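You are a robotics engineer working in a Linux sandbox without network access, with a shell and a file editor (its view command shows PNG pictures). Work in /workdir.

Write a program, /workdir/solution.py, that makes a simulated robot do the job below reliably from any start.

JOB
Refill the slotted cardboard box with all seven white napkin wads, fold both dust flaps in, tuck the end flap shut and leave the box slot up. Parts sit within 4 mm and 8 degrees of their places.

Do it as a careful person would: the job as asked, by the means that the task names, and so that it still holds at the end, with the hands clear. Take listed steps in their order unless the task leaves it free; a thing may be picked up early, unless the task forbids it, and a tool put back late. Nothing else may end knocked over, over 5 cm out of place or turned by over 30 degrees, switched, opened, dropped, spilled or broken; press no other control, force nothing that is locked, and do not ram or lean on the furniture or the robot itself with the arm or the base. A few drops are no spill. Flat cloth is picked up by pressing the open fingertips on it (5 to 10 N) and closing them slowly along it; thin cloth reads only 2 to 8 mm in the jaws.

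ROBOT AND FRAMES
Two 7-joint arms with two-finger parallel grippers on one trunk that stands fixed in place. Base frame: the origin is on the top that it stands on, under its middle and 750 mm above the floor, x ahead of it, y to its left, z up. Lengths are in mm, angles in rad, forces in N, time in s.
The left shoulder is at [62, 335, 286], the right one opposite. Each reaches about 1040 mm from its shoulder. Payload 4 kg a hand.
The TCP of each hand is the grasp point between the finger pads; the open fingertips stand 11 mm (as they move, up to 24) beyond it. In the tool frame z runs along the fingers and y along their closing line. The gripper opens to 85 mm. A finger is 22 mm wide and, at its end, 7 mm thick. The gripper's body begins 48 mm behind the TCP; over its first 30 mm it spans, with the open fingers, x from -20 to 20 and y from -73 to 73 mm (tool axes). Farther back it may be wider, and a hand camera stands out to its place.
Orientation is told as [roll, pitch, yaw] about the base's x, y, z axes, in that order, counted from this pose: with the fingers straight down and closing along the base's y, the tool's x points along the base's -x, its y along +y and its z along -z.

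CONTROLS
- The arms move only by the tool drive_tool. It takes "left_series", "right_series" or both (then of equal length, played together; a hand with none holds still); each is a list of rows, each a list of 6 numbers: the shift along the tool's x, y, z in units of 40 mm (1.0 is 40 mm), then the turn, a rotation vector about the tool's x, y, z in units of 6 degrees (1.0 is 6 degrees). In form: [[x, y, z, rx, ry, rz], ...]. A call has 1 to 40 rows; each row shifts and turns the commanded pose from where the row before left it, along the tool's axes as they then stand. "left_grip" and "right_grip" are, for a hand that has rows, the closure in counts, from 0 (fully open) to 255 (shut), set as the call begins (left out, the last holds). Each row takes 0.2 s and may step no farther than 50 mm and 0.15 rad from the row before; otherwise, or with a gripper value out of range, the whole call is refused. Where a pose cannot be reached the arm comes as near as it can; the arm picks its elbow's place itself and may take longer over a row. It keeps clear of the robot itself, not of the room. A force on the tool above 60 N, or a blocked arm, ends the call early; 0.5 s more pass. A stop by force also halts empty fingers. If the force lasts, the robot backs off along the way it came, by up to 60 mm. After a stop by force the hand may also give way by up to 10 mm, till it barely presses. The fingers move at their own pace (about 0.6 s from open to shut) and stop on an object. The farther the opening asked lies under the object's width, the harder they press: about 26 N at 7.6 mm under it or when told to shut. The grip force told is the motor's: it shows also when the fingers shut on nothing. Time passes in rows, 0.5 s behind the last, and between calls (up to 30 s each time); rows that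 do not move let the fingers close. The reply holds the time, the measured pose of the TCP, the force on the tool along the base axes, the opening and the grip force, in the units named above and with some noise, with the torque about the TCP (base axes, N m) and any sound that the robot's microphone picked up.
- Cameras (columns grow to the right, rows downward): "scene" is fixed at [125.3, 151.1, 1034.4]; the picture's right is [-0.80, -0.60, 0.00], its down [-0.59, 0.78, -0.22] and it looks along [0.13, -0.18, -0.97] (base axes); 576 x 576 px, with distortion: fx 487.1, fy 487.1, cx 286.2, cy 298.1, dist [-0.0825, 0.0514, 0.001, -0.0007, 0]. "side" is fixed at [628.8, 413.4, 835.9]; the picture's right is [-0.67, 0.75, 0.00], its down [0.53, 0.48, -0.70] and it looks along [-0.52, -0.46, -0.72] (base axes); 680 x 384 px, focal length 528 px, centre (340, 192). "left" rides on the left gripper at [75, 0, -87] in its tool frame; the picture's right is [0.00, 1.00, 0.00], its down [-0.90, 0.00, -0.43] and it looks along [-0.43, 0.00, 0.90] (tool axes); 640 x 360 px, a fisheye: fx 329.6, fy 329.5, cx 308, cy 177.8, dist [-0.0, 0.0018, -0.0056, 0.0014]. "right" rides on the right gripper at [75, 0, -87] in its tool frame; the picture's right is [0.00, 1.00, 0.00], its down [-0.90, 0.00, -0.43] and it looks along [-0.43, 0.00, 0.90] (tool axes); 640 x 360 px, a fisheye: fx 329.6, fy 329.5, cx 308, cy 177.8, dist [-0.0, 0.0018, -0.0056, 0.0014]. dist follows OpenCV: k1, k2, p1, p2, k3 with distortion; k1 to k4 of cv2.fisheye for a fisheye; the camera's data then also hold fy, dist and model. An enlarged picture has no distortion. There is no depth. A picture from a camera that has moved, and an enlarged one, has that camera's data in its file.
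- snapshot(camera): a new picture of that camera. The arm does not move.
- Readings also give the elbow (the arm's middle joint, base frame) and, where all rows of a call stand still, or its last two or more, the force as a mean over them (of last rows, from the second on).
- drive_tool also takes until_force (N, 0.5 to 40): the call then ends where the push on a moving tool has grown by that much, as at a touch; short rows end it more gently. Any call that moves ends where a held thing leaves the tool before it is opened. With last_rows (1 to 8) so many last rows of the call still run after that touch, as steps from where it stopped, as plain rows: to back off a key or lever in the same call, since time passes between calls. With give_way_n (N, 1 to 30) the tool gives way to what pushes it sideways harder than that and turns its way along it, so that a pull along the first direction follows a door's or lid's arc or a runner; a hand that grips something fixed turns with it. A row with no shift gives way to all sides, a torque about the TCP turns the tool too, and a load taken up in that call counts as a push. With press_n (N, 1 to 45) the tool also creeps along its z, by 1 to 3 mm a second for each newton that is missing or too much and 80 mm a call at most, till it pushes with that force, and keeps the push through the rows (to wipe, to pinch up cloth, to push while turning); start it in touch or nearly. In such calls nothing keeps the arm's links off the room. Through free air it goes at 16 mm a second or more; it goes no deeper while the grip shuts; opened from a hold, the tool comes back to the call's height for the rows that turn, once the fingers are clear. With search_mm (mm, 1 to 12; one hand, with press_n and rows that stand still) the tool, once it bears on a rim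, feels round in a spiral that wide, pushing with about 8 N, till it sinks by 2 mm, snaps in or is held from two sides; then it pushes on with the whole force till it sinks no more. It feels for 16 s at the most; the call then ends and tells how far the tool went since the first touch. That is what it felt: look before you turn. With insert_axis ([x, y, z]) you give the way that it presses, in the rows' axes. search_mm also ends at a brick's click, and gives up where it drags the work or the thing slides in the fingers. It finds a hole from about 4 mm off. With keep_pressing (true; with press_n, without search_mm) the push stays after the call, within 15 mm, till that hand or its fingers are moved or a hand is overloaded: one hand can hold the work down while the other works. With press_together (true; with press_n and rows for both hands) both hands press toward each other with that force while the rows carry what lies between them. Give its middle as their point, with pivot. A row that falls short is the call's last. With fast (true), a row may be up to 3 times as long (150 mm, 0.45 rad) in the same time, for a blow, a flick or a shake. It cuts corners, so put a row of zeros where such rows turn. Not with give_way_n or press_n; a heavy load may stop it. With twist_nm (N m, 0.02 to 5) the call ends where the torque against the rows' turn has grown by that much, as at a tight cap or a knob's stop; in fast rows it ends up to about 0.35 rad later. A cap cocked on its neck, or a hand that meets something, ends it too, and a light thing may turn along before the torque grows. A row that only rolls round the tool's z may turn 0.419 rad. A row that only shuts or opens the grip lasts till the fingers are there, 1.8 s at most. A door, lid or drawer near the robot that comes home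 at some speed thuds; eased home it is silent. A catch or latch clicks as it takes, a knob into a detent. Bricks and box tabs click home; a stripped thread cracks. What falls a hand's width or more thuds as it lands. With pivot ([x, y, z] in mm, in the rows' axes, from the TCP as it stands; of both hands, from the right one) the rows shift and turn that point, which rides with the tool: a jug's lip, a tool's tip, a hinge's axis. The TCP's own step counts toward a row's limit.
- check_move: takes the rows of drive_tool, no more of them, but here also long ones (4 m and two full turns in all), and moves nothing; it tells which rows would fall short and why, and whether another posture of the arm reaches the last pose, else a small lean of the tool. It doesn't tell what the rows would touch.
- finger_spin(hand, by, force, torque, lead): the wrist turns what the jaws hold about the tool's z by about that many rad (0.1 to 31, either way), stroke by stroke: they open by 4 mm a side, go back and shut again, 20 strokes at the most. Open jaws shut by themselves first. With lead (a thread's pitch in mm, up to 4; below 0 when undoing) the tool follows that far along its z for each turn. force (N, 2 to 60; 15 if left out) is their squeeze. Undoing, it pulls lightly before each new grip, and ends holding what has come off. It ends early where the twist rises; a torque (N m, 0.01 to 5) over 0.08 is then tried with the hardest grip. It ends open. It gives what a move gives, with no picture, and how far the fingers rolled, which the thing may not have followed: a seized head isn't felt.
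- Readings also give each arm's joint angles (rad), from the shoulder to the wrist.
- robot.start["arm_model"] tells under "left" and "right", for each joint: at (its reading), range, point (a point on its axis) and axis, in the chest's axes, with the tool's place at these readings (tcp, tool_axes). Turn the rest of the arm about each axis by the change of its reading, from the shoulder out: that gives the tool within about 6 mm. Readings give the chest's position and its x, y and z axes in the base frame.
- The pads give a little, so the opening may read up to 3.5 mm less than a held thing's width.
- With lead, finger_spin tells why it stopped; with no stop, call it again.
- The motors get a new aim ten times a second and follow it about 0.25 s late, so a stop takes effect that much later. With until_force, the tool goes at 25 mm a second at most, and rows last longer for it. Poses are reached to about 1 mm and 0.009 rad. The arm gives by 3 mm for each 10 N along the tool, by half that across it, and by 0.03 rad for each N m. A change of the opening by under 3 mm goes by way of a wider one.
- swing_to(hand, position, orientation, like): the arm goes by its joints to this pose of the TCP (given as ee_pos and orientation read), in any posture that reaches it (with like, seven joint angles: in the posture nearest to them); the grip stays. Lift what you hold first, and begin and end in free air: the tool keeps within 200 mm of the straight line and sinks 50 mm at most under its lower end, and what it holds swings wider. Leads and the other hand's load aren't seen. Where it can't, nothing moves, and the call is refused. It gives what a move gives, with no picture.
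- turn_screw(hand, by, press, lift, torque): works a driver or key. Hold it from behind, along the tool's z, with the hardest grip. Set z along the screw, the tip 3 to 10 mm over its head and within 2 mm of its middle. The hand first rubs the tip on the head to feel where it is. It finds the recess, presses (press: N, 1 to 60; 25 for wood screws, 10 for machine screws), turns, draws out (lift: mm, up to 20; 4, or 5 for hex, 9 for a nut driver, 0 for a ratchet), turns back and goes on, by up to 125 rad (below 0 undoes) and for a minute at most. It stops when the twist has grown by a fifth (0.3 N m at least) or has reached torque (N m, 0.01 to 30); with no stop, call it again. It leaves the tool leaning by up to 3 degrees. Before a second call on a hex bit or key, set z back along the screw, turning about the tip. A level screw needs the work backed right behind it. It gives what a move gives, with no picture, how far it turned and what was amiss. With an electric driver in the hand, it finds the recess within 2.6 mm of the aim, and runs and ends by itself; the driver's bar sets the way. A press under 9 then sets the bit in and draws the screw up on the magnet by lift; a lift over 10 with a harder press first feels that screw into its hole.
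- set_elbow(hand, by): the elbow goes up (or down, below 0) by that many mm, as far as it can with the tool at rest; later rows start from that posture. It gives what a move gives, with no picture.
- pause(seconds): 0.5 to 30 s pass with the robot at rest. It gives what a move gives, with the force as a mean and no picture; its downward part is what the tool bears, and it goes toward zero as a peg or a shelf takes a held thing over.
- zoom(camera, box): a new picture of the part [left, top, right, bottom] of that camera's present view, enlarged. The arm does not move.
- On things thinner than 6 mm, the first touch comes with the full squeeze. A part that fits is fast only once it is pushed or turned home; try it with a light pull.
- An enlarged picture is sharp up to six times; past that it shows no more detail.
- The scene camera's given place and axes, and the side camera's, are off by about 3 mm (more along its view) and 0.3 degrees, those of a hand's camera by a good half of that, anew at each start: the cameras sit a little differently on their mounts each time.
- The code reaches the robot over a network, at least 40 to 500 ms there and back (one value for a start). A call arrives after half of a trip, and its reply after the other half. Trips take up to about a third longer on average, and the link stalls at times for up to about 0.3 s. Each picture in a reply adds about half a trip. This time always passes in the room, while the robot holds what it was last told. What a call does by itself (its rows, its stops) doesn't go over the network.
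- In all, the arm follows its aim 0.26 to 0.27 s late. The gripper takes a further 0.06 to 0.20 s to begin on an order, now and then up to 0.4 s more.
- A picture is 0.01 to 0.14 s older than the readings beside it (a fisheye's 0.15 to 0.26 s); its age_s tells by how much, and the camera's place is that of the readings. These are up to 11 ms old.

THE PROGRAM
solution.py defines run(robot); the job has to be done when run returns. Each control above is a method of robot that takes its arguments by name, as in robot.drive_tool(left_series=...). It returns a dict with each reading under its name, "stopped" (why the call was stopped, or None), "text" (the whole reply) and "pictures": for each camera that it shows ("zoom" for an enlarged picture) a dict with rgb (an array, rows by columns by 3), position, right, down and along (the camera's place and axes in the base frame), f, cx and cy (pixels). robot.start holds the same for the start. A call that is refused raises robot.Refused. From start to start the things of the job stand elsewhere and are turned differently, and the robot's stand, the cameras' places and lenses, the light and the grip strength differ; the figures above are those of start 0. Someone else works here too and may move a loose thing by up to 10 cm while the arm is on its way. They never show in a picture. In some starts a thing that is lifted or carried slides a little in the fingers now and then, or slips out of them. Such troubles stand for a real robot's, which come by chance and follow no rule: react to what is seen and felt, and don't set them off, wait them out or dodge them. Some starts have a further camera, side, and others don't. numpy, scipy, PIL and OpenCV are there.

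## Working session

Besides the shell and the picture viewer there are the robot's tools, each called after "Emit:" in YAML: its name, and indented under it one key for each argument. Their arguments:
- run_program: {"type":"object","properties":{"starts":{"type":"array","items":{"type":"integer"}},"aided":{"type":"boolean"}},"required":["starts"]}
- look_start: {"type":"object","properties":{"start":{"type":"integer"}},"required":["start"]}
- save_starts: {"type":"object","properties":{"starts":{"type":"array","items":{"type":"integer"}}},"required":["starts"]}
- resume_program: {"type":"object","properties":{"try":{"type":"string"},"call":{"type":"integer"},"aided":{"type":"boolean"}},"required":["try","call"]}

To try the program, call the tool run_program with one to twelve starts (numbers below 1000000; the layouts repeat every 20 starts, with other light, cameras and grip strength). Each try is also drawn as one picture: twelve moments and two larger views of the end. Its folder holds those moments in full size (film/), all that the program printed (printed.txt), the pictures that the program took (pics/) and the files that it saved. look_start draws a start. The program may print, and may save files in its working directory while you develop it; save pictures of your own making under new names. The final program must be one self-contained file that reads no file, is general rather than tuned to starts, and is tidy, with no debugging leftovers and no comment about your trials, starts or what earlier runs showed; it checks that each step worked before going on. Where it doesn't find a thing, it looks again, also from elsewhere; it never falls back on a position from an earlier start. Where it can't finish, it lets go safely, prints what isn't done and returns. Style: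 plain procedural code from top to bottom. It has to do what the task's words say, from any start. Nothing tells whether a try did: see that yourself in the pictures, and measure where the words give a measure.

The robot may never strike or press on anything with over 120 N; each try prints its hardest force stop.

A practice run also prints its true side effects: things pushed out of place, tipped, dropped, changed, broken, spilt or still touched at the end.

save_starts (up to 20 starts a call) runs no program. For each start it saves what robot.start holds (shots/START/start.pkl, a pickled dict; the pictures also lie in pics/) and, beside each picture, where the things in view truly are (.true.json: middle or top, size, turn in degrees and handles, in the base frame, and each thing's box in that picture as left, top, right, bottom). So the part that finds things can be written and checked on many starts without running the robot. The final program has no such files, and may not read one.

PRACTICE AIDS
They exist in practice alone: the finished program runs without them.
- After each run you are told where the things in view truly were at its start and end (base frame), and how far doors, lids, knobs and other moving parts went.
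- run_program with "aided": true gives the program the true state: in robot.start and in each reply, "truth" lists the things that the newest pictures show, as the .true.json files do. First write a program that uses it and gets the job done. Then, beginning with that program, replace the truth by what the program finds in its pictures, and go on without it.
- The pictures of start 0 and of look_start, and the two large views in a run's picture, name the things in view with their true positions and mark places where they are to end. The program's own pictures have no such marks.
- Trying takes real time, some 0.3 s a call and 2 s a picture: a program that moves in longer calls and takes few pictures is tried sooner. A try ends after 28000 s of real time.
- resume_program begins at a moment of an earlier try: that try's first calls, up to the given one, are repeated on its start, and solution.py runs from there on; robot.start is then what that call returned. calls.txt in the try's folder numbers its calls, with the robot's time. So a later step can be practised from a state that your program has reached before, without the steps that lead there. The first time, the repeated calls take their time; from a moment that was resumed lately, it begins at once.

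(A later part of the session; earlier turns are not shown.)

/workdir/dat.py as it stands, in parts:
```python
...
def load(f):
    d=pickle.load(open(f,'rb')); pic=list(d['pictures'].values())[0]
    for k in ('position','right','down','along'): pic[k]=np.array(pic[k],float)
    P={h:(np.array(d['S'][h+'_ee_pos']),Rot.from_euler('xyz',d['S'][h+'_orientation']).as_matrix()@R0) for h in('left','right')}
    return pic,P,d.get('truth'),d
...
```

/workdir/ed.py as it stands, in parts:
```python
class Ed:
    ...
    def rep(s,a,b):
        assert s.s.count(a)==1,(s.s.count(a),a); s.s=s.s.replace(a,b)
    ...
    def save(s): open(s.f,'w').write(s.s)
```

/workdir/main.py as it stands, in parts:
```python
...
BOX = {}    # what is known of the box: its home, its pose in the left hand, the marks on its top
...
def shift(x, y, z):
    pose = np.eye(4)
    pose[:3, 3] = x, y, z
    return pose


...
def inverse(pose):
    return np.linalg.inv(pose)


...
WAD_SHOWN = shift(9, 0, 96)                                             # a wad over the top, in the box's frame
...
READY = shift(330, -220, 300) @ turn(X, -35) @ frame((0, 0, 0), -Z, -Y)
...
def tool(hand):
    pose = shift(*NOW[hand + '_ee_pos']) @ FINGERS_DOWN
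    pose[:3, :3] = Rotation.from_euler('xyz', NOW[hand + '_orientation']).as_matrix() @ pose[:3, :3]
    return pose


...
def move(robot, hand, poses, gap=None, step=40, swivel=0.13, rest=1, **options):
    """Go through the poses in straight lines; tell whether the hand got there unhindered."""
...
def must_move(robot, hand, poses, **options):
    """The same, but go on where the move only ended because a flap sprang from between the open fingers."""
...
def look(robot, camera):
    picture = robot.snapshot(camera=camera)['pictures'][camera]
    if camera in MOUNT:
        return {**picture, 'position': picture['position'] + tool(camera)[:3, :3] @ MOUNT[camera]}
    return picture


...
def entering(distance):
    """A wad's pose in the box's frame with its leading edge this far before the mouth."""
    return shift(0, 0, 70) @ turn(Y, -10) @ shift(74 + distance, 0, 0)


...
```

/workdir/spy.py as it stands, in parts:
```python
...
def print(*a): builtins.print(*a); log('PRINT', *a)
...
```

```bash
cd /workdir && sed -n 330,720p main.py
```

```text
        if score.max() > best[0]:
            best = (score.max(), area @ shift(*places.reshape(-1, 3)[score.argmax()]))
    return best


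def measure_box(picture, guess):
    """The pose of the box on the table, seen from close above; None if it is not near the guess."""
    box, contrast = fit_outline(picture, brightness(picture, 0), BOX_OUTLINE, guess, Z, (20, 20, 8))
    return box if min(contrast[:2]) > 0.12 and max(contrast[2:4]) > 0.15 else None


def top_view(picture, box):
    points = grid(span(-BOX_LENGTH - 20, 20, 0.5), span(-BOX_WIDTH / 2 - 20, BOX_WIDTH / 2 + 20, 0.5), BOX_HEIGHT)
    return points, sample(picture, brightness(picture, 1) - brightness(picture, 1, 5), apply(box, points))


def learn_marks(picture, box):
    """Patches of the print on the box's top that the left camera sees past the fingers."""
    points, view = top_view(picture, box)
    x, y = points[..., 0], points[..., 1]
    free = (x < -6) & (x > 6 - BOX_LENGTH) & (y > -BOX_WIDTH / 2 - 1)
    free &= (y < -SLOT_HALF - 5) | (x < SLOT_END - 8) & (y < BOX_WIDTH / 2 - 6)
    free = free.astype('u1') & cv2.erode(np.isfinite(view).astype('u1'), np.ones((31, 31)))
    corners = cv2.goodFeaturesToTrack(np.nan_to_num(view), 60, 0.01, 10, mask=free, blockSize=11)
    return [(i, j, view[i - 12:i + 13, j - 12:j + 13]) for j, i in corners[:, 0].astype(int)]


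def match_marks(picture, box, marks, reach):
    """For the marks that are seen: where they belong on the box's top, and where on it they seem to be."""
    points, view = top_view(picture, box)
    view = np.nan_to_num(view)
    known, found = [], []
    for i, j, patch in marks:
        window = view[i - 12 - reach:i + 13 + reach, j - 12 - reach:j + 13 + reach]
        score = cv2.matchTemplate(window, patch, cv2.TM_CCOEFF_NORMED)
        score = cv2.resize(score, None, fx=5, fy=5, interpolation=cv2.INTER_LANCZOS4)
        if score.max() > 0.8:
            offset = (np.array(np.unravel_index(score.argmax(), score.shape)) - 2) / 5 - reach
            known.append(points[i, j])
            found.append(points[i, j] + np.append(offset / 2, 0))
    return np.reshape(known, (-1, 3)), np.reshape(found, (-1, 3))


def track_box(picture, box, marks):
    """The pose of the held box that brings its marks to where they are seen; None if they are not."""
    for reach in (26, 6):
        known, found = match_marks(picture, box, marks, reach)
        if len(known) < 8:
            return None
        seen = pixels(picture, apply(box, found))

        def slid(by):
            return box @ BOX_GRIP @ shift(*by[:3]) @ turn(by[3:], 1) @ inverse(BOX_GRIP)

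        def misfit(by):
            return np.append(pixels(picture, apply(slid(by), known)) - seen, 0.05 * by)

        box = slid(least_squares(misfit, np.zeros(6), loss='soft_l1', f_scale=0.5).x)
    return box


def parallax(picture, hand, points):
    """How far level points lie from where they are seen, per mm that the camera is off along the tool's axes."""
    rays = points - picture['position']
    return hand[:2, :3] - (rays[:, :2] / rays[:, 2:])[..., None] * hand[2, :3]


def table_edge(picture):
    """How far ahead the dark table ends."""
    strip = grid(span(380, 620, 1), span(-450, 100, 5), 0)
    shade = np.nan_to_num(sample(picture, brightness(picture, 2), strip))
    return strip[2 + np.clip(shade[4:] - shade[:-4], 0, 0.3).sum(1).argmax(), 0, 0]


def white_bars(picture):
    """Score and pose for all that looks like the upper edge of a standing wad."""
    image, points = brightness(picture, 2), grid(span(-330, 330, 2), span(-330, 330, 2), WAD_TOP)
    white, bars = np.percentile(image, 97), []
    for heading in span(45, 135, 3):
        area = shift(300, -180, 0) @ turn(Z, heading)
        middle = cv2.blur(np.nan_to_num(sample(picture, image, apply(area, points))), (3, 1))
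        darker, lighter = np.sort([np.roll(middle, 4, 1), np.roll(middle, -4, 1)], axis=0)
        ridge = 2 * np.clip(middle - lighter, -0.1, 0.15) + 0.5 * np.clip(middle - darker, 0, 0.6)
        score = cv2.blur(ridge * np.clip(1 + 1.5 * (middle - white), 0, 1) * (darker > 1), (1, 73))
        peaks = (score > 0.43) & (score == cv2.dilate(score, np.ones((41, 9))))
        bars += [(s, area @ shift(*p) @ turn(X, 90) @ shift(0, -53, 0)) for s, p in zip(score[peaks], points[peaks])]
    return bars


def mimics(fallen, standing, picture):
    """Whether the line of sight to what looks like a standing wad's upper edge meets this fallen wad."""
    edge, eye = apply(standing, 53 * Y), picture['position']
    sight = edge + np.outer(span(-20, WAD_TOP, 4), edge - eye) / (eye[2] - WAD_TOP)
    return np.all(abs(apply(inverse(fallen), sight)) < (90, 70, 10), axis=1).any()


def same_wad(one, other):
    along, _, across = abs(apply(inverse(other), one[:3, 3]))
    return along < 140 and across < 25


def spot_standing_wads(pictures, fallen):
    """The poses of the wads that stand in the rack; the farthest first."""
    bars = [(score, wad) for picture in pictures for score, wad in white_bars(picture)
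            if not any(mimics(other, wad, picture) for other in fallen)]
    wads = []
    for _, wad in sorted(bars, key=lambda bar: -bar[0]):
        x, y = wad[:2, 3]
        on_table = 20 < x < TABLE['edge'] + 30 and -480 < y < 0 and np.hypot(*wad[:2, 3] - RIGHT_SHOULDER[:2]) > 90
        if on_table and not any(same_wad(wad, other) for other in wads):
            wads.append(wad)
    return sorted(wads, key=lambda wad: -wad[0, 3])


def measure_wad(picture, guess):
    """The pose of a standing wad, seen from close above; None if there is none near the guess."""
    wad, contrast = fit_outline(picture, brightness(picture, 2), WAD_EDGE, guess, Y, (44, 16, 12))
    return wad if min(contrast[:4]) > 0.05 and contrast[:4].mean() > 0.15 and max(contrast[4:]) > 0.1 else None


def spot_flowers(picture):
    """The line of sight (from, through) to each orange spot on white."""
    points, blue = grid(span(40, 640, 1), span(-560, 300, 1), 50), brightness(picture, 2)
    tint, shade = (np.nan_to_num(sample(picture, image, points)) for image in (orange(picture, 0.7), blue))
    around = cv2.GaussianBlur(tint, (0, 0), 6)
    peaks = cv2.GaussianBlur(tint, (0, 0), 2.2) - around
    white = cv2.GaussianBlur(shade, (0, 0), 4) > np.percentile(blue, 99) - 0.75
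    white &= around < cv2.erode(around, np.ones((21, 21))) + 0.2
    spots = points[white & (peaks > 0.025) & (peaks == cv2.dilate(peaks, np.ones((5, 5))))]
    return np.reshape([(picture['position'], spot) for spot in spots], (-1, 2, 3))


def row_of(spots, first, second):
    """The evenly spaced spots that follow on from these two."""
    row = [first, second]
    while len(row) < 10:
        misses = np.linalg.norm(spots - 2 * row[-1] + row[-2], axis=1)
        if misses.min() > 3:
            break
        row.append(spots[misses.argmin()])
    return row


def flower_corners(sights):
    """A rough pose for each wad's corner from which a long and a short row of flowers are seen to run."""
    camera, spots, wads = frame(sights[0, 0], -Z, X), sights[:, 1], []
    for corner in spots:
        neighbours = spots[np.linalg.norm(spots - corner, axis=1).argsort()[1:4]]
        _, short, long = sorted((row_of(spots, corner, other) for other in neighbours), key=len)
        if 3 < len(short) <= 7 < len(long):
            known = np.vstack([FLOWERS[FLOWERS[:, 1] < -37][:len(long)], FLOWERS[:len(short)]]) * [1, 1, 0]
            seen = apply(inverse(camera), long + short)
            _, spin, place = cv2.solvePnP(known, seen[:, :2] / seen[:, 2:], np.eye(3), None, flags=cv2.SOLVEPNP_IPPE)
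            if 50 < np.linalg.norm(place) < 1000 and np.isfinite(spin).all():
                wads.append(camera @ shift(*place[:, 0] + 4 * unit(place[:, 0])) @ turn(np.degrees(spin[:, 0]), 1))
    return wads


def flower_misses(wad, sights):
    """How far from the nearest flower each line of sight meets the wad's face."""
    start, through = apply(inverse(wad), sights).transpose(1, 0, 2)
    hits = start + (through - start) * (abs(start[:, 2:]) - 4) / np.maximum(abs(through - start)[:, 2:], 1)
    return (hits - FLOWERS[np.linalg.norm(hits[:, None] - FLOWERS, axis=2).argmin(1)])[:, :2]


def fit_flowers(guess, sights):
    """The pose near the guess whose flowers lie on the most lines of sight."""
    def moved(by):
        return guess @ shift(*by[:3]) @ turn(by[3:], 1)

    close = sights[np.linalg.norm(flower_misses(guess, sights), axis=1) < 25]
    if len(close) < 16:
        return guess
    return moved(least_squares(lambda by: flower_misses(moved(by), close).ravel(), np.zeros(6), loss='cauchy',
                               bounds=(-80, 80), max_nfev=30).x)


def spot_fallen_wads(pictures):
    """The poses of the wads that do not stand upright, from their flowers; the highest, then the farthest, first."""
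    views = [sights for sights in map(spot_flowers, pictures) if len(sights) > 10]
    fits = [fit_flowers(guess, np.vstack(views)) for sights in views for guess in flower_corners(sights)]
    counts = [[sum(np.linalg.norm(flower_misses(wad, sights), axis=1) < 2) for sights in views] for wad in fits]
    wads = []
    for wad, count in sorted(zip(fits, counts), key=lambda fit: -sum(fit[1])):
        if max(count) > 17 and all(np.linalg.norm((wad - other)[:3, 3]) > 25 for other in wads):
            wads.append(wad)
    fallen = [wad for wad in wads if abs(wad[2, 1]) < 0.97 or abs(wad[2, 3] + 53 - WAD_TOP) > 15]
    return sorted(fallen, key=lambda wad: -max(wad[2, 3], 8) - 0.01 * wad[0, 3])


def measure_held_wad(picture, guess):
    """The pose of the wad that is held over the box's top, from the flowers round a corner; None if unseen."""
    wad, contrast = fit_outline(picture, orange(picture, 1), LEADING_FLOWERS, guess, Z, (44, 44, 24))
    return wad if sum(contrast > 0.08) >= 5 and sum(contrast[7:] > 0.08) >= 2 else None


def count_wads(picture, box):
    """How many wads lie in the box, from where the top one's flowers are seen to end through the slot.

    Only a wad that has slid home gives a whole number. None if no flowers are seen.
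    """
    slot = grid(span(SLOT_END + 20, SLOT_START - 2, 0.25), span(-19, 7, 0.5), BOX_HEIGHT)
    flowers = slot[sample(picture, orange(picture, 1.5) - orange(picture, 8), apply(box, slot)) > 0.13]
    if len(flowers) < 30:
        return None
    x, _, z = apply(inverse(box), picture['position'])
    top = z - (z - BOX_HEIGHT) * (FLOWERS_END - x) / (np.percentile(flowers[:, 0], 99) - x)
    return (top - 1.5) / 8.45


def end_flap_angle(picture, box):
    """How far the end flap stands open, from where its white tip gives way to the darker table."""
    angles, tip = span(20, 85, 1), grid([0], span(-45, 45, 5), FLAP_LENGTH)[0]
    tips = [apply(box @ shift(0, 0, 2) @ turn(Y, angle), tip) for angle in angles]
    shade = np.median(sample(picture, brightness(picture, 1), tips), axis=1)
    return angles[2 + np.argmax(shade[:-4] - shade[4:])]


def seam_width(picture, box):
    """How much white card shows between the dark top and the dark end flap."""
    strip = grid(span(-8, 25, 0.5), span(-20, 45, 2), BOX_HEIGHT)
    shade = np.median(sample(picture, brightness(picture, 1), apply(box, strip)), axis=1)
    return 0.5 * np.sum(shade > np.percentile(shade, 10) + 0.7)


# ---------------------------------------------------------------- holding the box

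def calibrate_camera(robot, box):
    """Learn where the left camera really sits, by seeing the print on the box from three places."""
    first, hand = look(robot, 'left'), tool('left')
    marks = learn_marks(first, box)
    slopes, shifts = [0.3 * np.eye(3)], [np.zeros(3)]
    for view in (shift(130, 20, 115) @ BOX_GRIP, shift(-100, 134, 115) @ turn(Z, 90) @ BOX_GRIP):
        must_move(robot, 'left', [box @ view], rest=3)
        picture = look(robot, 'left')
        known, found = (apply(box, points) for points in match_marks(picture, box, marks, 26))
        slopes.append((parallax(first, hand, known) - parallax(picture, tool('left'), found)).reshape(-1, 3))
        shifts.append((found - known)[:, :2].ravel())
    slopes, shifts = np.vstack(slopes), np.concatenate(shifts)
    MOUNT['left'] = least_squares(lambda off: slopes @ off - shifts, np.zeros(3), loss='cauchy', f_scale=0.5).x
    must_move(robot, 'left', [hand], rest=0)


def approach_box(robot, box):
    """Bring the left hand just above its grip on the box near this guess; give the box's pose, or None."""
    for aside, height in [(20, 115)] + [(0, 45)] * 4:
        if not move(robot, 'left', [box @ shift(0, aside, height) @ BOX_GRIP], gap=70, rest=3):
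            break
        guess, box = box, measure_box(look(robot, 'left'), box)
        if box is None:
            break
        if 'left' not in MOUNT:
            calibrate_camera(robot, box)
        if height < 100 and near(box, guess, 3, 1.5):
            return box
    must_move(robot, 'left', [shift(0, 0, max(0, 200 - tool('left')[2, 3])) @ tool('left')])
    return None


def find_box(robot):
    """Look for the box from several places; leave the left hand just above its grip and give the box's pose."""
    for _ in range(2):
        swing(robot, 'left', LEFT_JOINTS)
        ruled_out = []
        for lookout in BOX_LOOKOUTS:
            move(robot, 'left', [lookout], rest=2)
            pictures = [look(robot, camera) for camera in ('scene', 'side', 'left') if camera in robot.start['pictures']]
            score, guess = max((spot_box(picture, ruled_out) for picture in pictures), key=lambda found: found[0])
            if score > 0.4:
                box = approach_box(robot, guess)
                if box is not None:
                    return box
                ruled_out.append(guess)
    raise Trouble('the box was not found')


def grip_box(robot):
    """Pinch the box between its slot and its closed end."""
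    BOX['shaken'] = 'home' in BOX
    for _ in range(4):
        box = find_box(robot)
        grip = box @ BOX_GRIP
        if move(robot, 'left', [shift(0, 0, 30) @ grip, grip], step=5, until_force=6):
            if 42 < set_fingers(robot, 'left', 0) < 53:
                hand = tool('left')
                box = frame(hand[:3, 3] * [1, 1, 0], Z, -hand[:3, 1]) @ shift(BOX_LENGTH - opening('left') / 2, 0, 0)
                BOX.setdefault('home', box)
                BOX['marks'] = learn_marks(look(robot, 'left'), box)
                BOX['in hand'] = inverse(hand) @ box
                return box
        set_fingers(robot, 'left', 70)
        must_move(robot, 'left', [shift(0, 0, 110) @ grip], step=20)
    raise Trouble('the box could not be gripped')


def held_box(robot):
    """Look how the box sits in the left hand and give its pose; None if it is no longer seen there."""
    if 'in hand' not in BOX or opening('left') < 38:
        return None
    box = track_box(look(robot, 'left'), tool('left') @ BOX['in hand'], BOX['marks'])
    if box is not None:
        BOX['in hand'] = inverse(tool('left')) @ box
    return box


def carry_box(robot, boxes, step=20, **options):
    return move(robot, 'left', [box @ inverse(BOX['in hand']) for box in boxes], step=step, swivel=0.08, rest=2, **options)


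def release_box(robot):
    """Set the box down where it stood, if the left hand still has it, and take the hand up."""
    if 'in hand' not in BOX:
        return
    home = BOX['home']
    if opening('left') > 38:
        way = [BOX_ON_THE_WAY, home @ shift(-45, 60, 30), home @ shift(0, 0, 25)]
        if carry_box(robot, way if (tool('left') @ BOX['in hand'])[2, 0] > 0.2 else way[1:]):
            held_box(robot)
    if opening('left') > 38:
        box = tool('left') @ BOX['in hand']
        place = home if near(box, home, 60, 20) else frame(box[:3, 3] * [1, 1, 0], Z, box[:3, 0])
        carry_box(robot, [place @ shift(0, 0, 12), place @ shift(0, 0, -1)], step=3, until_force=8)
        set_fingers(robot, 'left', 66)
    del BOX['in hand']
    hand = tool('left')
    must_move(robot, 'left', [hand @ shift(0, 0, -50), frame((*hand[:2, 3], 230), -Z, hand[:3, 0])], step=20, rest=2)


def hold_box_up(robot):
    """See to it that the left hand holds the box mouth up, gripping it anew if need be; give its pose."""
    for _ in range(8):
        box = held_box(robot)
        if box is None:
            release_box(robot)
            box = grip_box(robot)
        if near(box, BOX_HELD, 12, 4):
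            return box
        way = [box @ shift(-15, 15, 8), box @ shift(-45, 60, 30)] if box[2, 3] < 20 else []
        if not carry_box(robot, [BOX_HELD] if box[2, 0] > 0.2 else way + [BOX_ON_THE_WAY, BOX_HELD]):
            release_box(robot)
    raise Trouble('the box could not be held up')


def put_box_back(robot):
    """Leave the box slot up where it stood."""
    for _ in range(3):
        release_box(robot)
        must_move(robot, 'left', [BOX['home'] @ shift(0, 20, 115) @ BOX_GRIP], gap=70, rest=2)
        box = measure_box(look(robot, 'left'), BOX['home'])
        if box is not None and near(box, BOX['home'], 15, 8):
            return
        box = grip_box(robot)
        carry_box(robot, [shift(0, 0, 30) @ box])
    raise Trouble('the box was not seen lying where it stood')


# ---------------------------------------------------------------- taking a wad

def survey(robot, attempt):
    """Look at the rack and the table from all sides; give the wads that stand and those that have fallen."""
    pictures, elsewhere = [], [(0, 0, 0), (30, 30, -40), (-20, -40, -40)][attempt % 3]
    for lookout in WAD_LOOKOUTS if attempt else WAD_LOOKOUTS[:-3]:
        move(robot, 'right', [shift(*elsewhere) @ lookout], gap=0, rest=2)
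        pictures.append(look(robot, 'right'))
    TABLE['edge'] = table_edge(max(pictures, key=lambda picture: picture['position'][0]))
    fallen = spot_fallen_wads(pictures)
    return spot_standing_wads(pictures, fallen), fallen


def find_wad(robot, wads):
    """Leave the right hand above the next standing wad and give its pose, or None. Keeps the list up to date."""
    for _ in range(10):
        if not wads:
            break
        guess = wads[0]
        hover = guess @ shift(10, 75, 0) @ WAD_GRIP
        way = [hover] if near(hover, tool('right'), 100, 30) else [shift(0, 0, 40) @ hover, hover]
        wad = measure_wad(look(robot, 'right'), guess) if move(robot, 'right', way, gap=24, rest=2) else None
        if wad is None:
            TABLE['tried in vain'].append(wads.pop(0) @ WAD_GRIP)
            continue
        wads[:] = [wad @ inverse(guess) @ other for other in wads]
        if near(wad, guess, 12, 3) and abs(apply(inverse(guess), wad[:3, 3])[2]) < 5:
            if len(wads) > 1 or 'rack' not in TABLE:
                TABLE['rack'] = wads[-1] @ shift(0, 53 - WAD_TOP, 3 * RACK_PITCH) @ turn(X, -90)
            TABLE['slot'] = wads.pop(0)
            return wad
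    return None


def holds_wad():
```

```bash
cd /workdir && sed -n 720,1120p main.py
```

```text
def holds_wad():
    return 4 < opening('right') < 12


def untried(hand):
    return not any(near(hand, pose, 20, 20) for pose in TABLE['tried in vain'])


def pinch(robot, wad, hand, gap):
    """Close the right hand at this pose and draw the wad up; if none comes, leave things be and back off."""
    across = wad[:3, 2] if abs(wad[2, 2]) < 0.8 else np.zeros(3)
    out, before = shift(*70 * unit(Z - across[2] * across)) @ hand, hand @ shift(0, 0, -52)
    up = shift(0, 0, max(60, 230 - out[2, 3]))
    if move(robot, 'right', [before], gap=gap, step=20, rest=0):
        move(robot, 'right', [hand], step=5, until_force=5)
    if near(tool('right'), hand, 8, 5) and set_fingers(robot, 'right', 0) > 4:
        move(robot, 'right', [out, up @ out], step=15)
        if holds_wad() and not NOW['stopped']:
            return True
        if opening('right') > 4:
            TABLE['tried in vain'].append(hand)
            move(robot, 'right', [out] if tool('right')[2, 3] > out[2, 3] else [], step=15)
            move(robot, 'right', [hand], step=5, until_force=5)
    else:
        TABLE['tried in vain'].append(hand)
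    set_fingers(robot, 'right', gap)
    if not move(robot, 'right', [tool('right') @ shift(0, 0, -40), up @ out @ shift(0, 0, -52)], step=20):
        clear_right_hand(robot)
    return False


def obstacles(wad, wads):
    """Points on the table, the trunk, the rack, the held box and the other wads, with those that may bear this one."""
    things = [(np.eye(4), grid(span(TABLE['edge'] - 600, TABLE['edge'], 15), span(-750, 450, 15), 0))]
    things += [(np.eye(4), grid((-60, 0, 60), (-60, 0, 60), z)) for z in span(20, 500, 40)]
    others = [other for other in wads if other is not wad]
    if 'rack' in TABLE:
        things += [(TABLE['rack'], grid(span(-80, 80, 20), span(-150, 150, 20), 8))]
        things += [(TABLE['rack'], grid((-47, 47), span(-140, 140, 10), z)) for z in (26, 41, 56)]
        if wad[2, 3] > WAD_TOP - 5:
            others += [TABLE['rack'] @ shift(0, k * RACK_PITCH, WAD_TOP - 53) @ turn(X, 90) for k in range(-3, 4)]
    if 'in hand' in BOX:
        box = tool('left') @ BOX['in hand']
        things += [(box, grid(span(-180, 90, 30), span(-75, 75, 30), z)) for z in (0, 41, 82)]
    things += [(other, grid(span(-74, 74, 18.5), span(-53, 53, 21.2), z)) for other in others for z in (-4, 4)]
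    return np.vstack([apply(pose, points).reshape(-1, 3) for pose, points in things])


def clearance(hand, points):
    """How far the right hand at this pose stays from the points."""
    offsets = apply(inverse(hand), points)[:, None] - HAND_BLOCKS[:, :3]
    return (abs(offsets) - HAND_BLOCKS[:, 3:]).max(2).min()


def ways_to_pinch(wad, points):
    """Poses of the right hand at a fallen wad, each with the grip that it will give; the freest first."""
    ways, sides = [], [np.eye(4), turn(X, 180), turn(Y, 180), turn(Z, 180)]
    for side, (x, y, angle), back, lean in product(sides, WAD_PINCHES, (0, 12), (0, 18, -18, 35, -35)):
        grip = shift(x, y, 0) @ turn(Z, -angle) @ frame((0, back, 0), -Y, -X)
        hand = wad @ side @ grip @ shift(0, 0, 5) @ turn(X, lean) @ shift(0, 0, -5)
        if hand[2, 2] < 0.1 and untried(hand):
            room = min(clearance(hand @ shift(0, 0, -distance), points) for distance in (0, 25, 52))
            if room > -3:
                ways.append((min(room, 8) - abs(lean) / 12 - back / 6 - abs(angle - 30) / 25, hand, grip))
    return [way[1:] for way in sorted(ways, key=lambda way: -way[0])]


def plan_pinch(robot, fallen, wads):
    """The first of the fallen wads that the right hand can get at: with the hand's pose, grip and posture above it."""
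    for wad in fallen:
        for hand, grip in ways_to_pinch(wad, obstacles(wad, wads)):
            before, up = hand @ shift(0, 0, -52), shift(0, 0, max(130, 230 - hand[2, 3]))
            joints = posture_for(robot, [hand, before, up @ hand, up @ before])
            if joints is not None:
                return wad, hand, grip, joints
    return None


def ways_to_push(wad, fallen):
    """Directions and distances that bring a lying wad to the table's edge, or first out of the rack's line.

    With each goes the way from the middle of a side that can be pushed on to the middle of the wad.
    """
    foremost = max(other[0, 3] for other in fallen if abs(other[1, 3] - wad[1, 3]) < 170)
    rack, to_edge = TABLE['rack'], TABLE['edge'] - 17 - foremost
    aside, behind, _ = apply(inverse(rack), wad[:3, 3])
    outward = np.sign(aside) * rack[:3, 0] * (abs(aside) < 220)
    ahead = -rack[:3, 1] if outward[0] < 0 and to_edge > 70 else X
    ways = [(ahead, to_edge / ahead[0])] if abs(aside) > 100 or behind < -150 else []
    ways += [(sign * rack[:3, 0], 185 - sign * aside) for sign in (1, -1) if sign * aside > -30]
    ways += [(-X, 90)] if to_edge < 70 and abs(aside) > 160 else []
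    sides = [sign * side for sign in (1, -1) for side in (53 * wad[:3, 1], 74 * wad[:3, 0])]
    return [(way, distance, inward) for way, distance in ways if distance > 4
            for inward in sorted(sides, key=lambda side: np.linalg.norm(side) / 70 - unit(side) @ (way + 0.4 * outward))
            if unit(inward) @ way > 0.5]


def pushing(wad, way, distance, inward, lean, aside):
    """The right hand's poses that push a wad so far that way, by one of its sides, in a curve that squares it."""
    path = [frame((*wad[:2, 3], 0), Z, inward)]
    x, _, z = apply(inverse(path[0]), wad[:3, 3] - inward)
    raised = z > 14 or min(z, wad[2, 3]) > 10
    touch = shift(x, aside, max(z - 2, 10.5) if raised else 2.5) @ turn(Y, lean)
    behind = touch @ frame((-11, 0, fingertips(60)), -Z, X if path[0][1, 0] < 0.7 else -X)
    farthest = max(TABLE['edge'] - 19, wad[0, 3])
    while (path[-1] - path[0])[:3, 3] @ way < distance - 2 and path[-1][0, 3] <= farthest:
        askew = np.degrees(np.cross(path[-1][:3, 0], way)[2])
        path.append(path[-1] @ shift(4, 0, 0) @ turn(Z, np.clip(askew, -2, 2)))
    return [pose @ behind for pose in [path[0] @ shift(-8, 0, 0)] + path]


def plan_push(fallen):
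    """The poses of the first push that the right hand has room and reach for; None if there is none."""
    for wad in fallen:
        points = obstacles(wad, fallen)
        for way, lean, aside in product(ways_to_push(wad, fallen), (0, 30), (0, 22, -22)):
            poses = pushing(wad, *way, lean, aside)
            room = min(clearance(poses[0] @ shift(0, y, 0), points[points[:, 2] > 0]) for y in (-14, 14))
            reach = np.linalg.norm(apply(poses[0], -WRIST * Z) - RIGHT_SHOULDER)
            if room > 0 and reach > 255 and len(poses) > 3 and untried(poses[0]):
                return poses
    return None


def push_wad(robot, poses):
    """Push on, with the open fingertips, a wad that cannot be pinched where it lies."""
    TABLE['tried in vain'].append(poses[0])
    if move(robot, 'right', [shift(0, 0, 200) @ poses[0], shift(0, 0, 25) @ poses[0]], gap=60, step=25):
        move(robot, 'right', poses, step=6, until_force=4)
    hand = shift(*(poses[-2] - poses[-1])[:3, 3]) @ tool('right')
    move(robot, 'right', [hand, frame((*hand[:2, 3], 270), hand[:3, 2], hand[:3, 0])], step=25)


def in_the_way(wad):
    """Whether a standing wad sticks out of the rack on the side where the hand comes from."""
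    return 'rack' in TABLE and apply(inverse(TABLE['rack']), wad[:3, 3])[0] > 40


def make_room(robot):
    """Take the held box out of the right hand's way."""
    if 'in hand' in BOX and opening('left') > 38 and not near(tool('left') @ BOX['in hand'], BOX_ASIDE, 20, 10):
        carry_box(robot, [BOX_ASIDE])


def take_wad(robot, wads):
    """Take the next wad and give the hand's pose on it.

    Wads that have fallen on the rack come first, then those that stand, then those on the table.
    """
    for attempt in range(12):
        if attempt % 6 == 0:
            TABLE['tried in vain'] = []
        take_posture(robot, READY_JOINTS)
        if attempt:
            make_room(robot)
        wads[:], fallen = (wads, []) if wads else survey(robot, attempt)
        every = fallen + wads
        wads[:] = sorted((wad for wad in wads if untried(wad @ WAD_GRIP)), key=in_the_way, reverse=True)
        first = [wad for wad in fallen if wad[2, 3] > 30] if wads else every
        if first or any(map(in_the_way, wads)):
            make_room(robot)
        plan = plan_pinch(robot, first, every)
        if plan:
            wad, hand, grip, joints = plan
            wads.clear()
            take_posture(robot, joints)
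            if pinch(robot, wad, hand, 42):
                take_posture(robot, READY_JOINTS)
                if holds_wad():
                    return grip
        elif wads:
            wad = find_wad(robot, wads)
            if wad is not None and pinch(robot, wad, wad @ WAD_GRIP, 24):
                return WAD_GRIP
            wads.clear()
        elif 'rack' in TABLE and (poses := plan_push(fallen)):
            push_wad(robot, poses)
    raise Trouble('no further wad could be taken')


# ---------------------------------------------------------------- filling

def clear_right_hand(robot):
    """Take the right hand away from the box or the rack, to where it is ready for either."""
    hand = tool('right')
    if hand[1, 3] > -50 and NOW['right_joint angles'][5] < 0:
        back = max(0, 185 - apply(inverse(BOX_HELD), hand[:3, 3])[0]) * BOX_HELD[:3, 0]
        move(robot, 'right', [shift(*back) @ hand, frame(MIDWAY, hand[:3, 2], hand[:3, 0]), READY], step=20)
    else:
        move(robot, 'right', [shift(0, 0, max(0, 250 - hand[2, 3])) @ hand], step=20)
    take_posture(robot, READY_JOINTS)


def put_wad_back(robot, grip=WAD_GRIP):
    """If the right hand still has a wad, stand that in the rack, in the wide space between two slots."""
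    if holds_wad() and 'slot' in TABLE:
        outermost = apply(inverse(TABLE['rack']), TABLE['slot'][:3, 3])[1] < -2.5 * RACK_PITCH
        seat = TABLE['slot'] @ shift(0, 0, RACK_PITCH * (-0.5 if outermost else 0.5)) @ grip
        if move(robot, 'right', [shift(0, 0, 180) @ seat, shift(0, 0, 120) @ seat], step=25):
            move(robot, 'right', [seat], step=5, until_force=3)
            set_fingers(robot, 'right', 18)
            hand = tool('right') @ shift(0, 0, -52)
            must_move(robot, 'right', [hand, shift(0, 0, 130) @ hand], step=20)


def entering(distance):
    """A wad's pose in the box's frame with its leading edge this far before the mouth."""
    return shift(0, 0, 70) @ turn(Y, -10) @ shift(74 + distance, 0, 0)


def check_grip(robot, box, grip):
    """Hold the wad over the box's top, where the left camera sees it; give the hand's pose on the wad.

    A wad that is not seen there has swung round in the fingers, so the hand turns till it shows.
    """
    swings = [grip @ turn(Y, angle) for angle in (25, 50)]
    for _ in range(8):
        must_move(robot, 'right', [box @ WAD_SHOWN @ grip], rest=2)
        guess = tool('right') @ inverse(grip)
        wad = measure_held_wad(look(robot, 'left'), guess)
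        if wad is not None:
            grip = inverse(wad) @ tool('right')
            if near(wad, guess, 8, 3):
                return grip
        elif swings and holds_wad():
            grip = swings.pop(0)
        else:
            break
    raise Trouble('the wad in the hand was not seen')


def put_wad_in(robot, grip):
    """Bring the wad's leading half into the mouth and let it slide down."""
    box = hold_box_up(robot)
    between = box @ entering(120) @ grip
    between[:3, 3] = MIDWAY
    must_move(robot, 'right', [between, box @ shift(150, 0, 15) @ WAD_SHOWN @ grip], rest=0)
    for _ in range(3):
        must_move(robot, 'right', [box @ shift(90, 0, 5) @ WAD_SHOWN @ grip], rest=0)
        grip = check_grip(robot, box, grip)
        must_move(robot, 'right', [box @ shift(100, 0, 0) @ WAD_SHOWN @ grip, box @ entering(20) @ grip], step=30)
        if move(robot, 'right', [box @ entering(-62) @ grip], step=5, until_force=4) or not holds_wad():
            set_fingers(robot, 'right', 20)
            must_move(robot, 'right', [box @ entering(18) @ grip, box @ entering(98) @ grip, shift(0, 60, 0) @ between, READY])
            return
        must_move(robot, 'right', [box @ entering(45) @ grip], step=10)
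        box = held_box(robot)
        if box is None:
            break
    BOX['shaken'] = True
    raise Trouble('a wad caught on the mouth')


def wad_arrived(robot, before, released):
    """Whether one more wad lies in the box than before; tips the box further if it has not slid home."""
    for _ in range(3):
        box = hold_box_up(robot)
        count = count_wads(look(robot, 'left'), box)
        if count is None and before < 2:
            return released     # the lowest wads may lie where the slot does not show their print
        if count is not None and count < before + 2.5:
            return count > before + (0.25 if released else 0.75)
        carry_box(robot, [box @ BOX_GRIP @ turn(X, 15) @ inverse(BOX_GRIP), box])
    raise Trouble('a wad did not slide home')


def spread_dust_flaps(robot):
    """Bend the dust flaps outward with the shut fingers; after a jolt they may narrow the mouth."""
    take_posture(robot, READY_JOINTS)
    box = hold_box_up(robot)
    must_move(robot, 'right', [tips(box, 110, 0, 130), tips(box, 30, 0, 75)], gap=0, step=30)
    for side in (1, -1):
        sweep = [tips(box, x, y * side, 58) for x, y in ((-2, 0), (0, 30), (17, 42), (25, 69))]
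        move(robot, 'right', sweep, step=5, until_force=6)
        must_move(robot, 'right', [tips(box, 40, 0, 85)], step=10)
    clear_right_hand(robot)
    BOX['shaken'] = False


def fill_box(robot):
    hold_box_up(robot)
    wads, inside = [], 0
    for _ in range(WAD_COUNT + 4):
        if BOX['shaken']:
            spread_dust_flaps(robot)
        grip, released = take_wad(robot, wads), True
        try:
            put_wad_in(robot, grip)
        except Trouble:
            released = False
            clear_right_hand(robot)
            put_wad_back(robot, grip)
            wads.clear()
        inside += wad_arrived(robot, inside, released)
        if inside == WAD_COUNT:
            return
    raise Trouble(f'only {inside} wads went in')


# ---------------------------------------------------------------- shutting

def fingertips(gap):
    """How far the fingertips stand beyond the tool's centre point at this opening."""
    return np.sqrt(57.5 ** 2 - (gap / 2 - 6) ** 2) - 33.4


def tips(box, x, y, z, gap=0):
    """The right hand's pose, pointing straight down, with its fingertips at this place of the held box."""
    return box @ shift(x, y, z) @ turn(Y, -40) @ frame((fingertips(gap), 0, 0), -X, Z)


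def look_at_mouth(robot, box):
    must_move(robot, 'right', [tips(box, 110, 0, 130)], step=20, rest=2)
    return look(robot, 'right')


def fold_dust_flaps(robot):
    """Sweep each dust flap in with the shut fingers, then press both flat with the open ones."""
    take_posture(robot, READY_JOINTS)
    for _ in range(3):
        box = hold_box_up(robot)
        must_move(robot, 'right', [tips(box, 110, 0, 130)], gap=0)
        for side in (1, -1):
            must_move(robot, 'right', [tips(box, 60, 95 * side, 110), tips(box, 22, 95 * side, 55)], step=15)
            must_move(robot, 'right', [tips(box, x, y * side, 55) for x, y in ((22, 62), (16, 45), (7, 38))], step=4)
            must_move(robot, 'right', [tips(box, 25, 30 * side, 70), tips(box, 60, 0, 110)], step=10)
        must_move(robot, 'right', [tips(box, 45, 0, 95, 80)], gap=80, rest=3)
        must_move(robot, 'right', [tips(box, 15, 0, 58, 80)], step=6, rest=0)
        must_move(robot, 'right', [tips(box, 8, 0, 58, 80)], step=2, rest=4)
        must_move(robot, 'right', [tips(box, 15, 0, 66, 80)], step=2, rest=0)
        must_move(robot, 'right', [tips(box, 45, 0, 120, 80)], step=10, rest=0)
        # A dust flap that is not folded in props the end flap wide open.
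        if end_flap_angle(look_at_mouth(robot, box), box) < 54:
            return
    raise Trouble('the dust flaps did not stay folded')


def push_tab_in(robot, box):
    """Swing the end flap up with one fingertip on its tab, which bends the tab in under the top; push it home."""
    def finger(point, back=0):
        return box @ shift(*point) @ turn(Y, -22) @ frame((fingertips(20) + back, 0, -10), -X, Y)

    way = [apply(shift(0, 0, 2) @ turn(Y, flap) @ shift(0, 0, FLAP_LENGTH - deep) @ turn(Y, tab), (-out, 0, 0))
           for flap, tab, out, deep in TUCKING]
    raised = way[-1] + 9 * Z
    must_move(robot, 'right', [finger(way[0], 40)], gap=20, rest=2)
    must_move(robot, 'right', [finger(way[0], 6)], step=6, rest=2)
    must_move(robot, 'right', [finger(point) for point in way], step=2, rest=2)
    must_move(robot, 'right', [finger(raised)], step=2)
    must_move(robot, 'right', [finger(raised - 9 * X)], step=2, rest=3)
    must_move(robot, 'right', [finger(raised, 30), finger(raised, 80)], step=10, rest=0)


def pull_end_flap_open(robot, box):
    """Drag a tab that has run up on the box's top off it, and bend the end flap back."""
    must_move(robot, 'right', [tips(box, 15, 0, 110)], gap=0)
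    must_move(robot, 'right', [tips(box, -2, 0, 90), tips(box, 20, 0, 88)], step=3)


def tuck_end_flap(robot):
    for _ in range(3):
        box = hold_box_up(robot)
        push_tab_in(robot, box)
        if seam_width(look_at_mouth(robot, box), box) < 10:
            BOX['shut'] = True
            return
        pull_end_flap_open(robot, box)
    raise Trouble('the end flap did not tuck in')


# ---------------------------------------------------------------- the job

def let_go(robot):
    for step in (clear_right_hand, put_wad_back, release_box):
        try:
            step(robot)
        except (Trouble, robot.Refused) as trouble:
            print(f'While letting go: {trouble}.')


def run(robot):
    NOW.update(robot.start)
    to_do = ['filling the box', 'folding the dust flaps', 'tucking the end flap', 'leaving the box slot up']
    try:
        fill_box(robot)
        del to_do[0]
        fold_dust_flaps(robot)
        del to_do[0]
        tuck_end_flap(robot)
        del to_do[0]
        clear_right_hand(robot)
        put_box_back(robot)
        print('The box is filled, shut and lies slot up.')
    except (Trouble, robot.Refused) as trouble:
        print(f'Stopped: {trouble}. Not done: {", ".join(to_do)}.')
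        let_go(robot)
```

```bash
cd /workdir && cat ed.py mk.sh && python3 - <<'EOF'
from ed import Ed
e=Ed()
e.rep("""            pictures = [look(robot, camera) for camera in ('scene', 'side', 'left') if camera in robot.start['pictures']]
""","""            pictures = [look(robot, camera) for camera in robot.start['pictures'] if camera != 'right']
""")
e.rep("""    return move(robot, 'left', [box @ inverse(BOX['in hand']) for box in boxes], step=step, swivel=0.08, rest=2, **options)
""","""    poses = [box @ inverse(BOX['in hand']) for box in boxes]
    return move(robot, 'left', poses, step=step, swivel=0.08, rest=2, **options)
""")
e.rep("""            must_move(robot, 'right', [box @ entering(18) @ grip, box @ entering(98) @ grip, shift(0, 60, 0) @ between, READY])
""","""            way_out = [box @ entering(distance) @ grip for distance in (18, 98)]
            must_move(robot, 'right', way_out + [shift(0, 60, 0) @ between, READY])
""")
e.rep("""    must_move(robot, 'right', [between, box @ shift(150, 0, 15) @ WAD_SHOWN @ grip], rest=0)
""","""    clear_of_rack = shift(0, 0, max(0, 290 - tool('right')[2, 3])) @ tool('right')
    must_move(robot, 'right', [clear_of_rack, between, box @ shift(150, 0, 15) @ WAD_SHOWN @ grip], rest=0)
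""")
e.save()
EOF
awk 'length>120{print FILENAME": "FNR": "length}' main.py; python3 - <<'EOF'
import pickle,glob
for f in sorted(glob.glob('/workdir/shots/*/start.pkl'))[:25]:
    d=pickle.load(open(f,'rb'))
    print(f, list(d['pictures']))
EOF
python3 -m pyflakes main.py 2>&1 | head
```

```text
class Ed:
    def __init__(s,f='main.py'): s.f=f; s.s=open(f).read()
    def rep(s,a,b):
        assert s.s.count(a)==1,(s.s.count(a),a); s.s=s.s.replace(a,b)
    def between(s,a,b,new):
        assert s.s.count(a)==1,(s.s.count(a),a)
        i=s.s.index(a); j=s.s.index(b,i); s.s=s.s[:i]+new+s.s[j:]
    def save(s): open(s.f,'w').write(s.s)
#!/bin/bash
cat main.py spy.py "$@" > solution.py
/workdir/shots/0/start.pkl ['scene', 'right', 'left', 'side']
/workdir/shots/1/start.pkl ['scene', 'right', 'left', 'side']
/workdir/shots/10/start.pkl ['scene', 'right', 'left', 'side']
/workdir/shots/11/start.pkl ['scene', 'right', 'left', 'side']
/workdir/shots/12/start.pkl ['scene', 'right', 'left', 'side']
/workdir/shots/13/start.pkl ['scene', 'right', 'left', 'side']
/workdir/shots/14/start.pkl ['scene', 'right', 'left', 'side']
/workdir/shots/15/start.pkl ['scene', 'right', 'left', 'side']
/workdir/shots/16/start.pkl ['scene', 'right', 'left', 'side']
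/workdir/shots/17/start.pkl ['scene', 'right', 'left', 'side']
/workdir/shots/18/start.pkl ['scene', 'right', 'left', 'side']
/workdir/shots/19/start.pkl ['scene', 'right', 'left', 'side']
/workdir/shots/2/start.pkl ['scene', 'right', 'left', 'side']
/workdir/shots/3/start.pkl ['scene', 'right', 'left', 'side']
/workdir/shots/4/start.pkl ['scene', 'right', 'left', 'side']
/workdir/shots/5/start.pkl ['scene', 'right', 'left', 'side']
/workdir/shots/6/start.pkl ['scene', 'right', 'left', 'side']
/workdir/shots/7/start.pkl ['scene', 'right', 'left', 'side']
/workdir/shots/8/start.pkl ['scene', 'right', 'left', 'side']
/workdir/shots/9/start.pkl ['scene', 'right', 'left', 'side']
python3.13: No module named pyflakes
```

```bash
cd /workdir && python3 - <<'EOF'
from ed import Ed
e=Ed()
e.rep("""            pictures = [look(robot, camera) for camera in robot.start['pictures'] if camera != 'right']
""","""            pictures = [look(robot, name) for name in ('scene', 'side', 'left') if name in robot.start['pictures']]
""")
e.save()
EOF
awk 'length>120{print FILENAME": "FNR": "length}' main.py; cp main.py main_v8.py; cp main.py solution.py; python3 -c "import solution; print('ok')"; grep -n "open(\|truth\|pickle\|print(" solution.py
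```

```text
ok
1076:def pull_end_flap_open(robot, box):
1089:        pull_end_flap_open(robot, box)
1100:            print(f'While letting go: {trouble}.')
1115:        print('The box is filled, shut and lies slot up.')
1117:        print(f'Stopped: {trouble}. Not done: {", ".join(to_do)}.')
```

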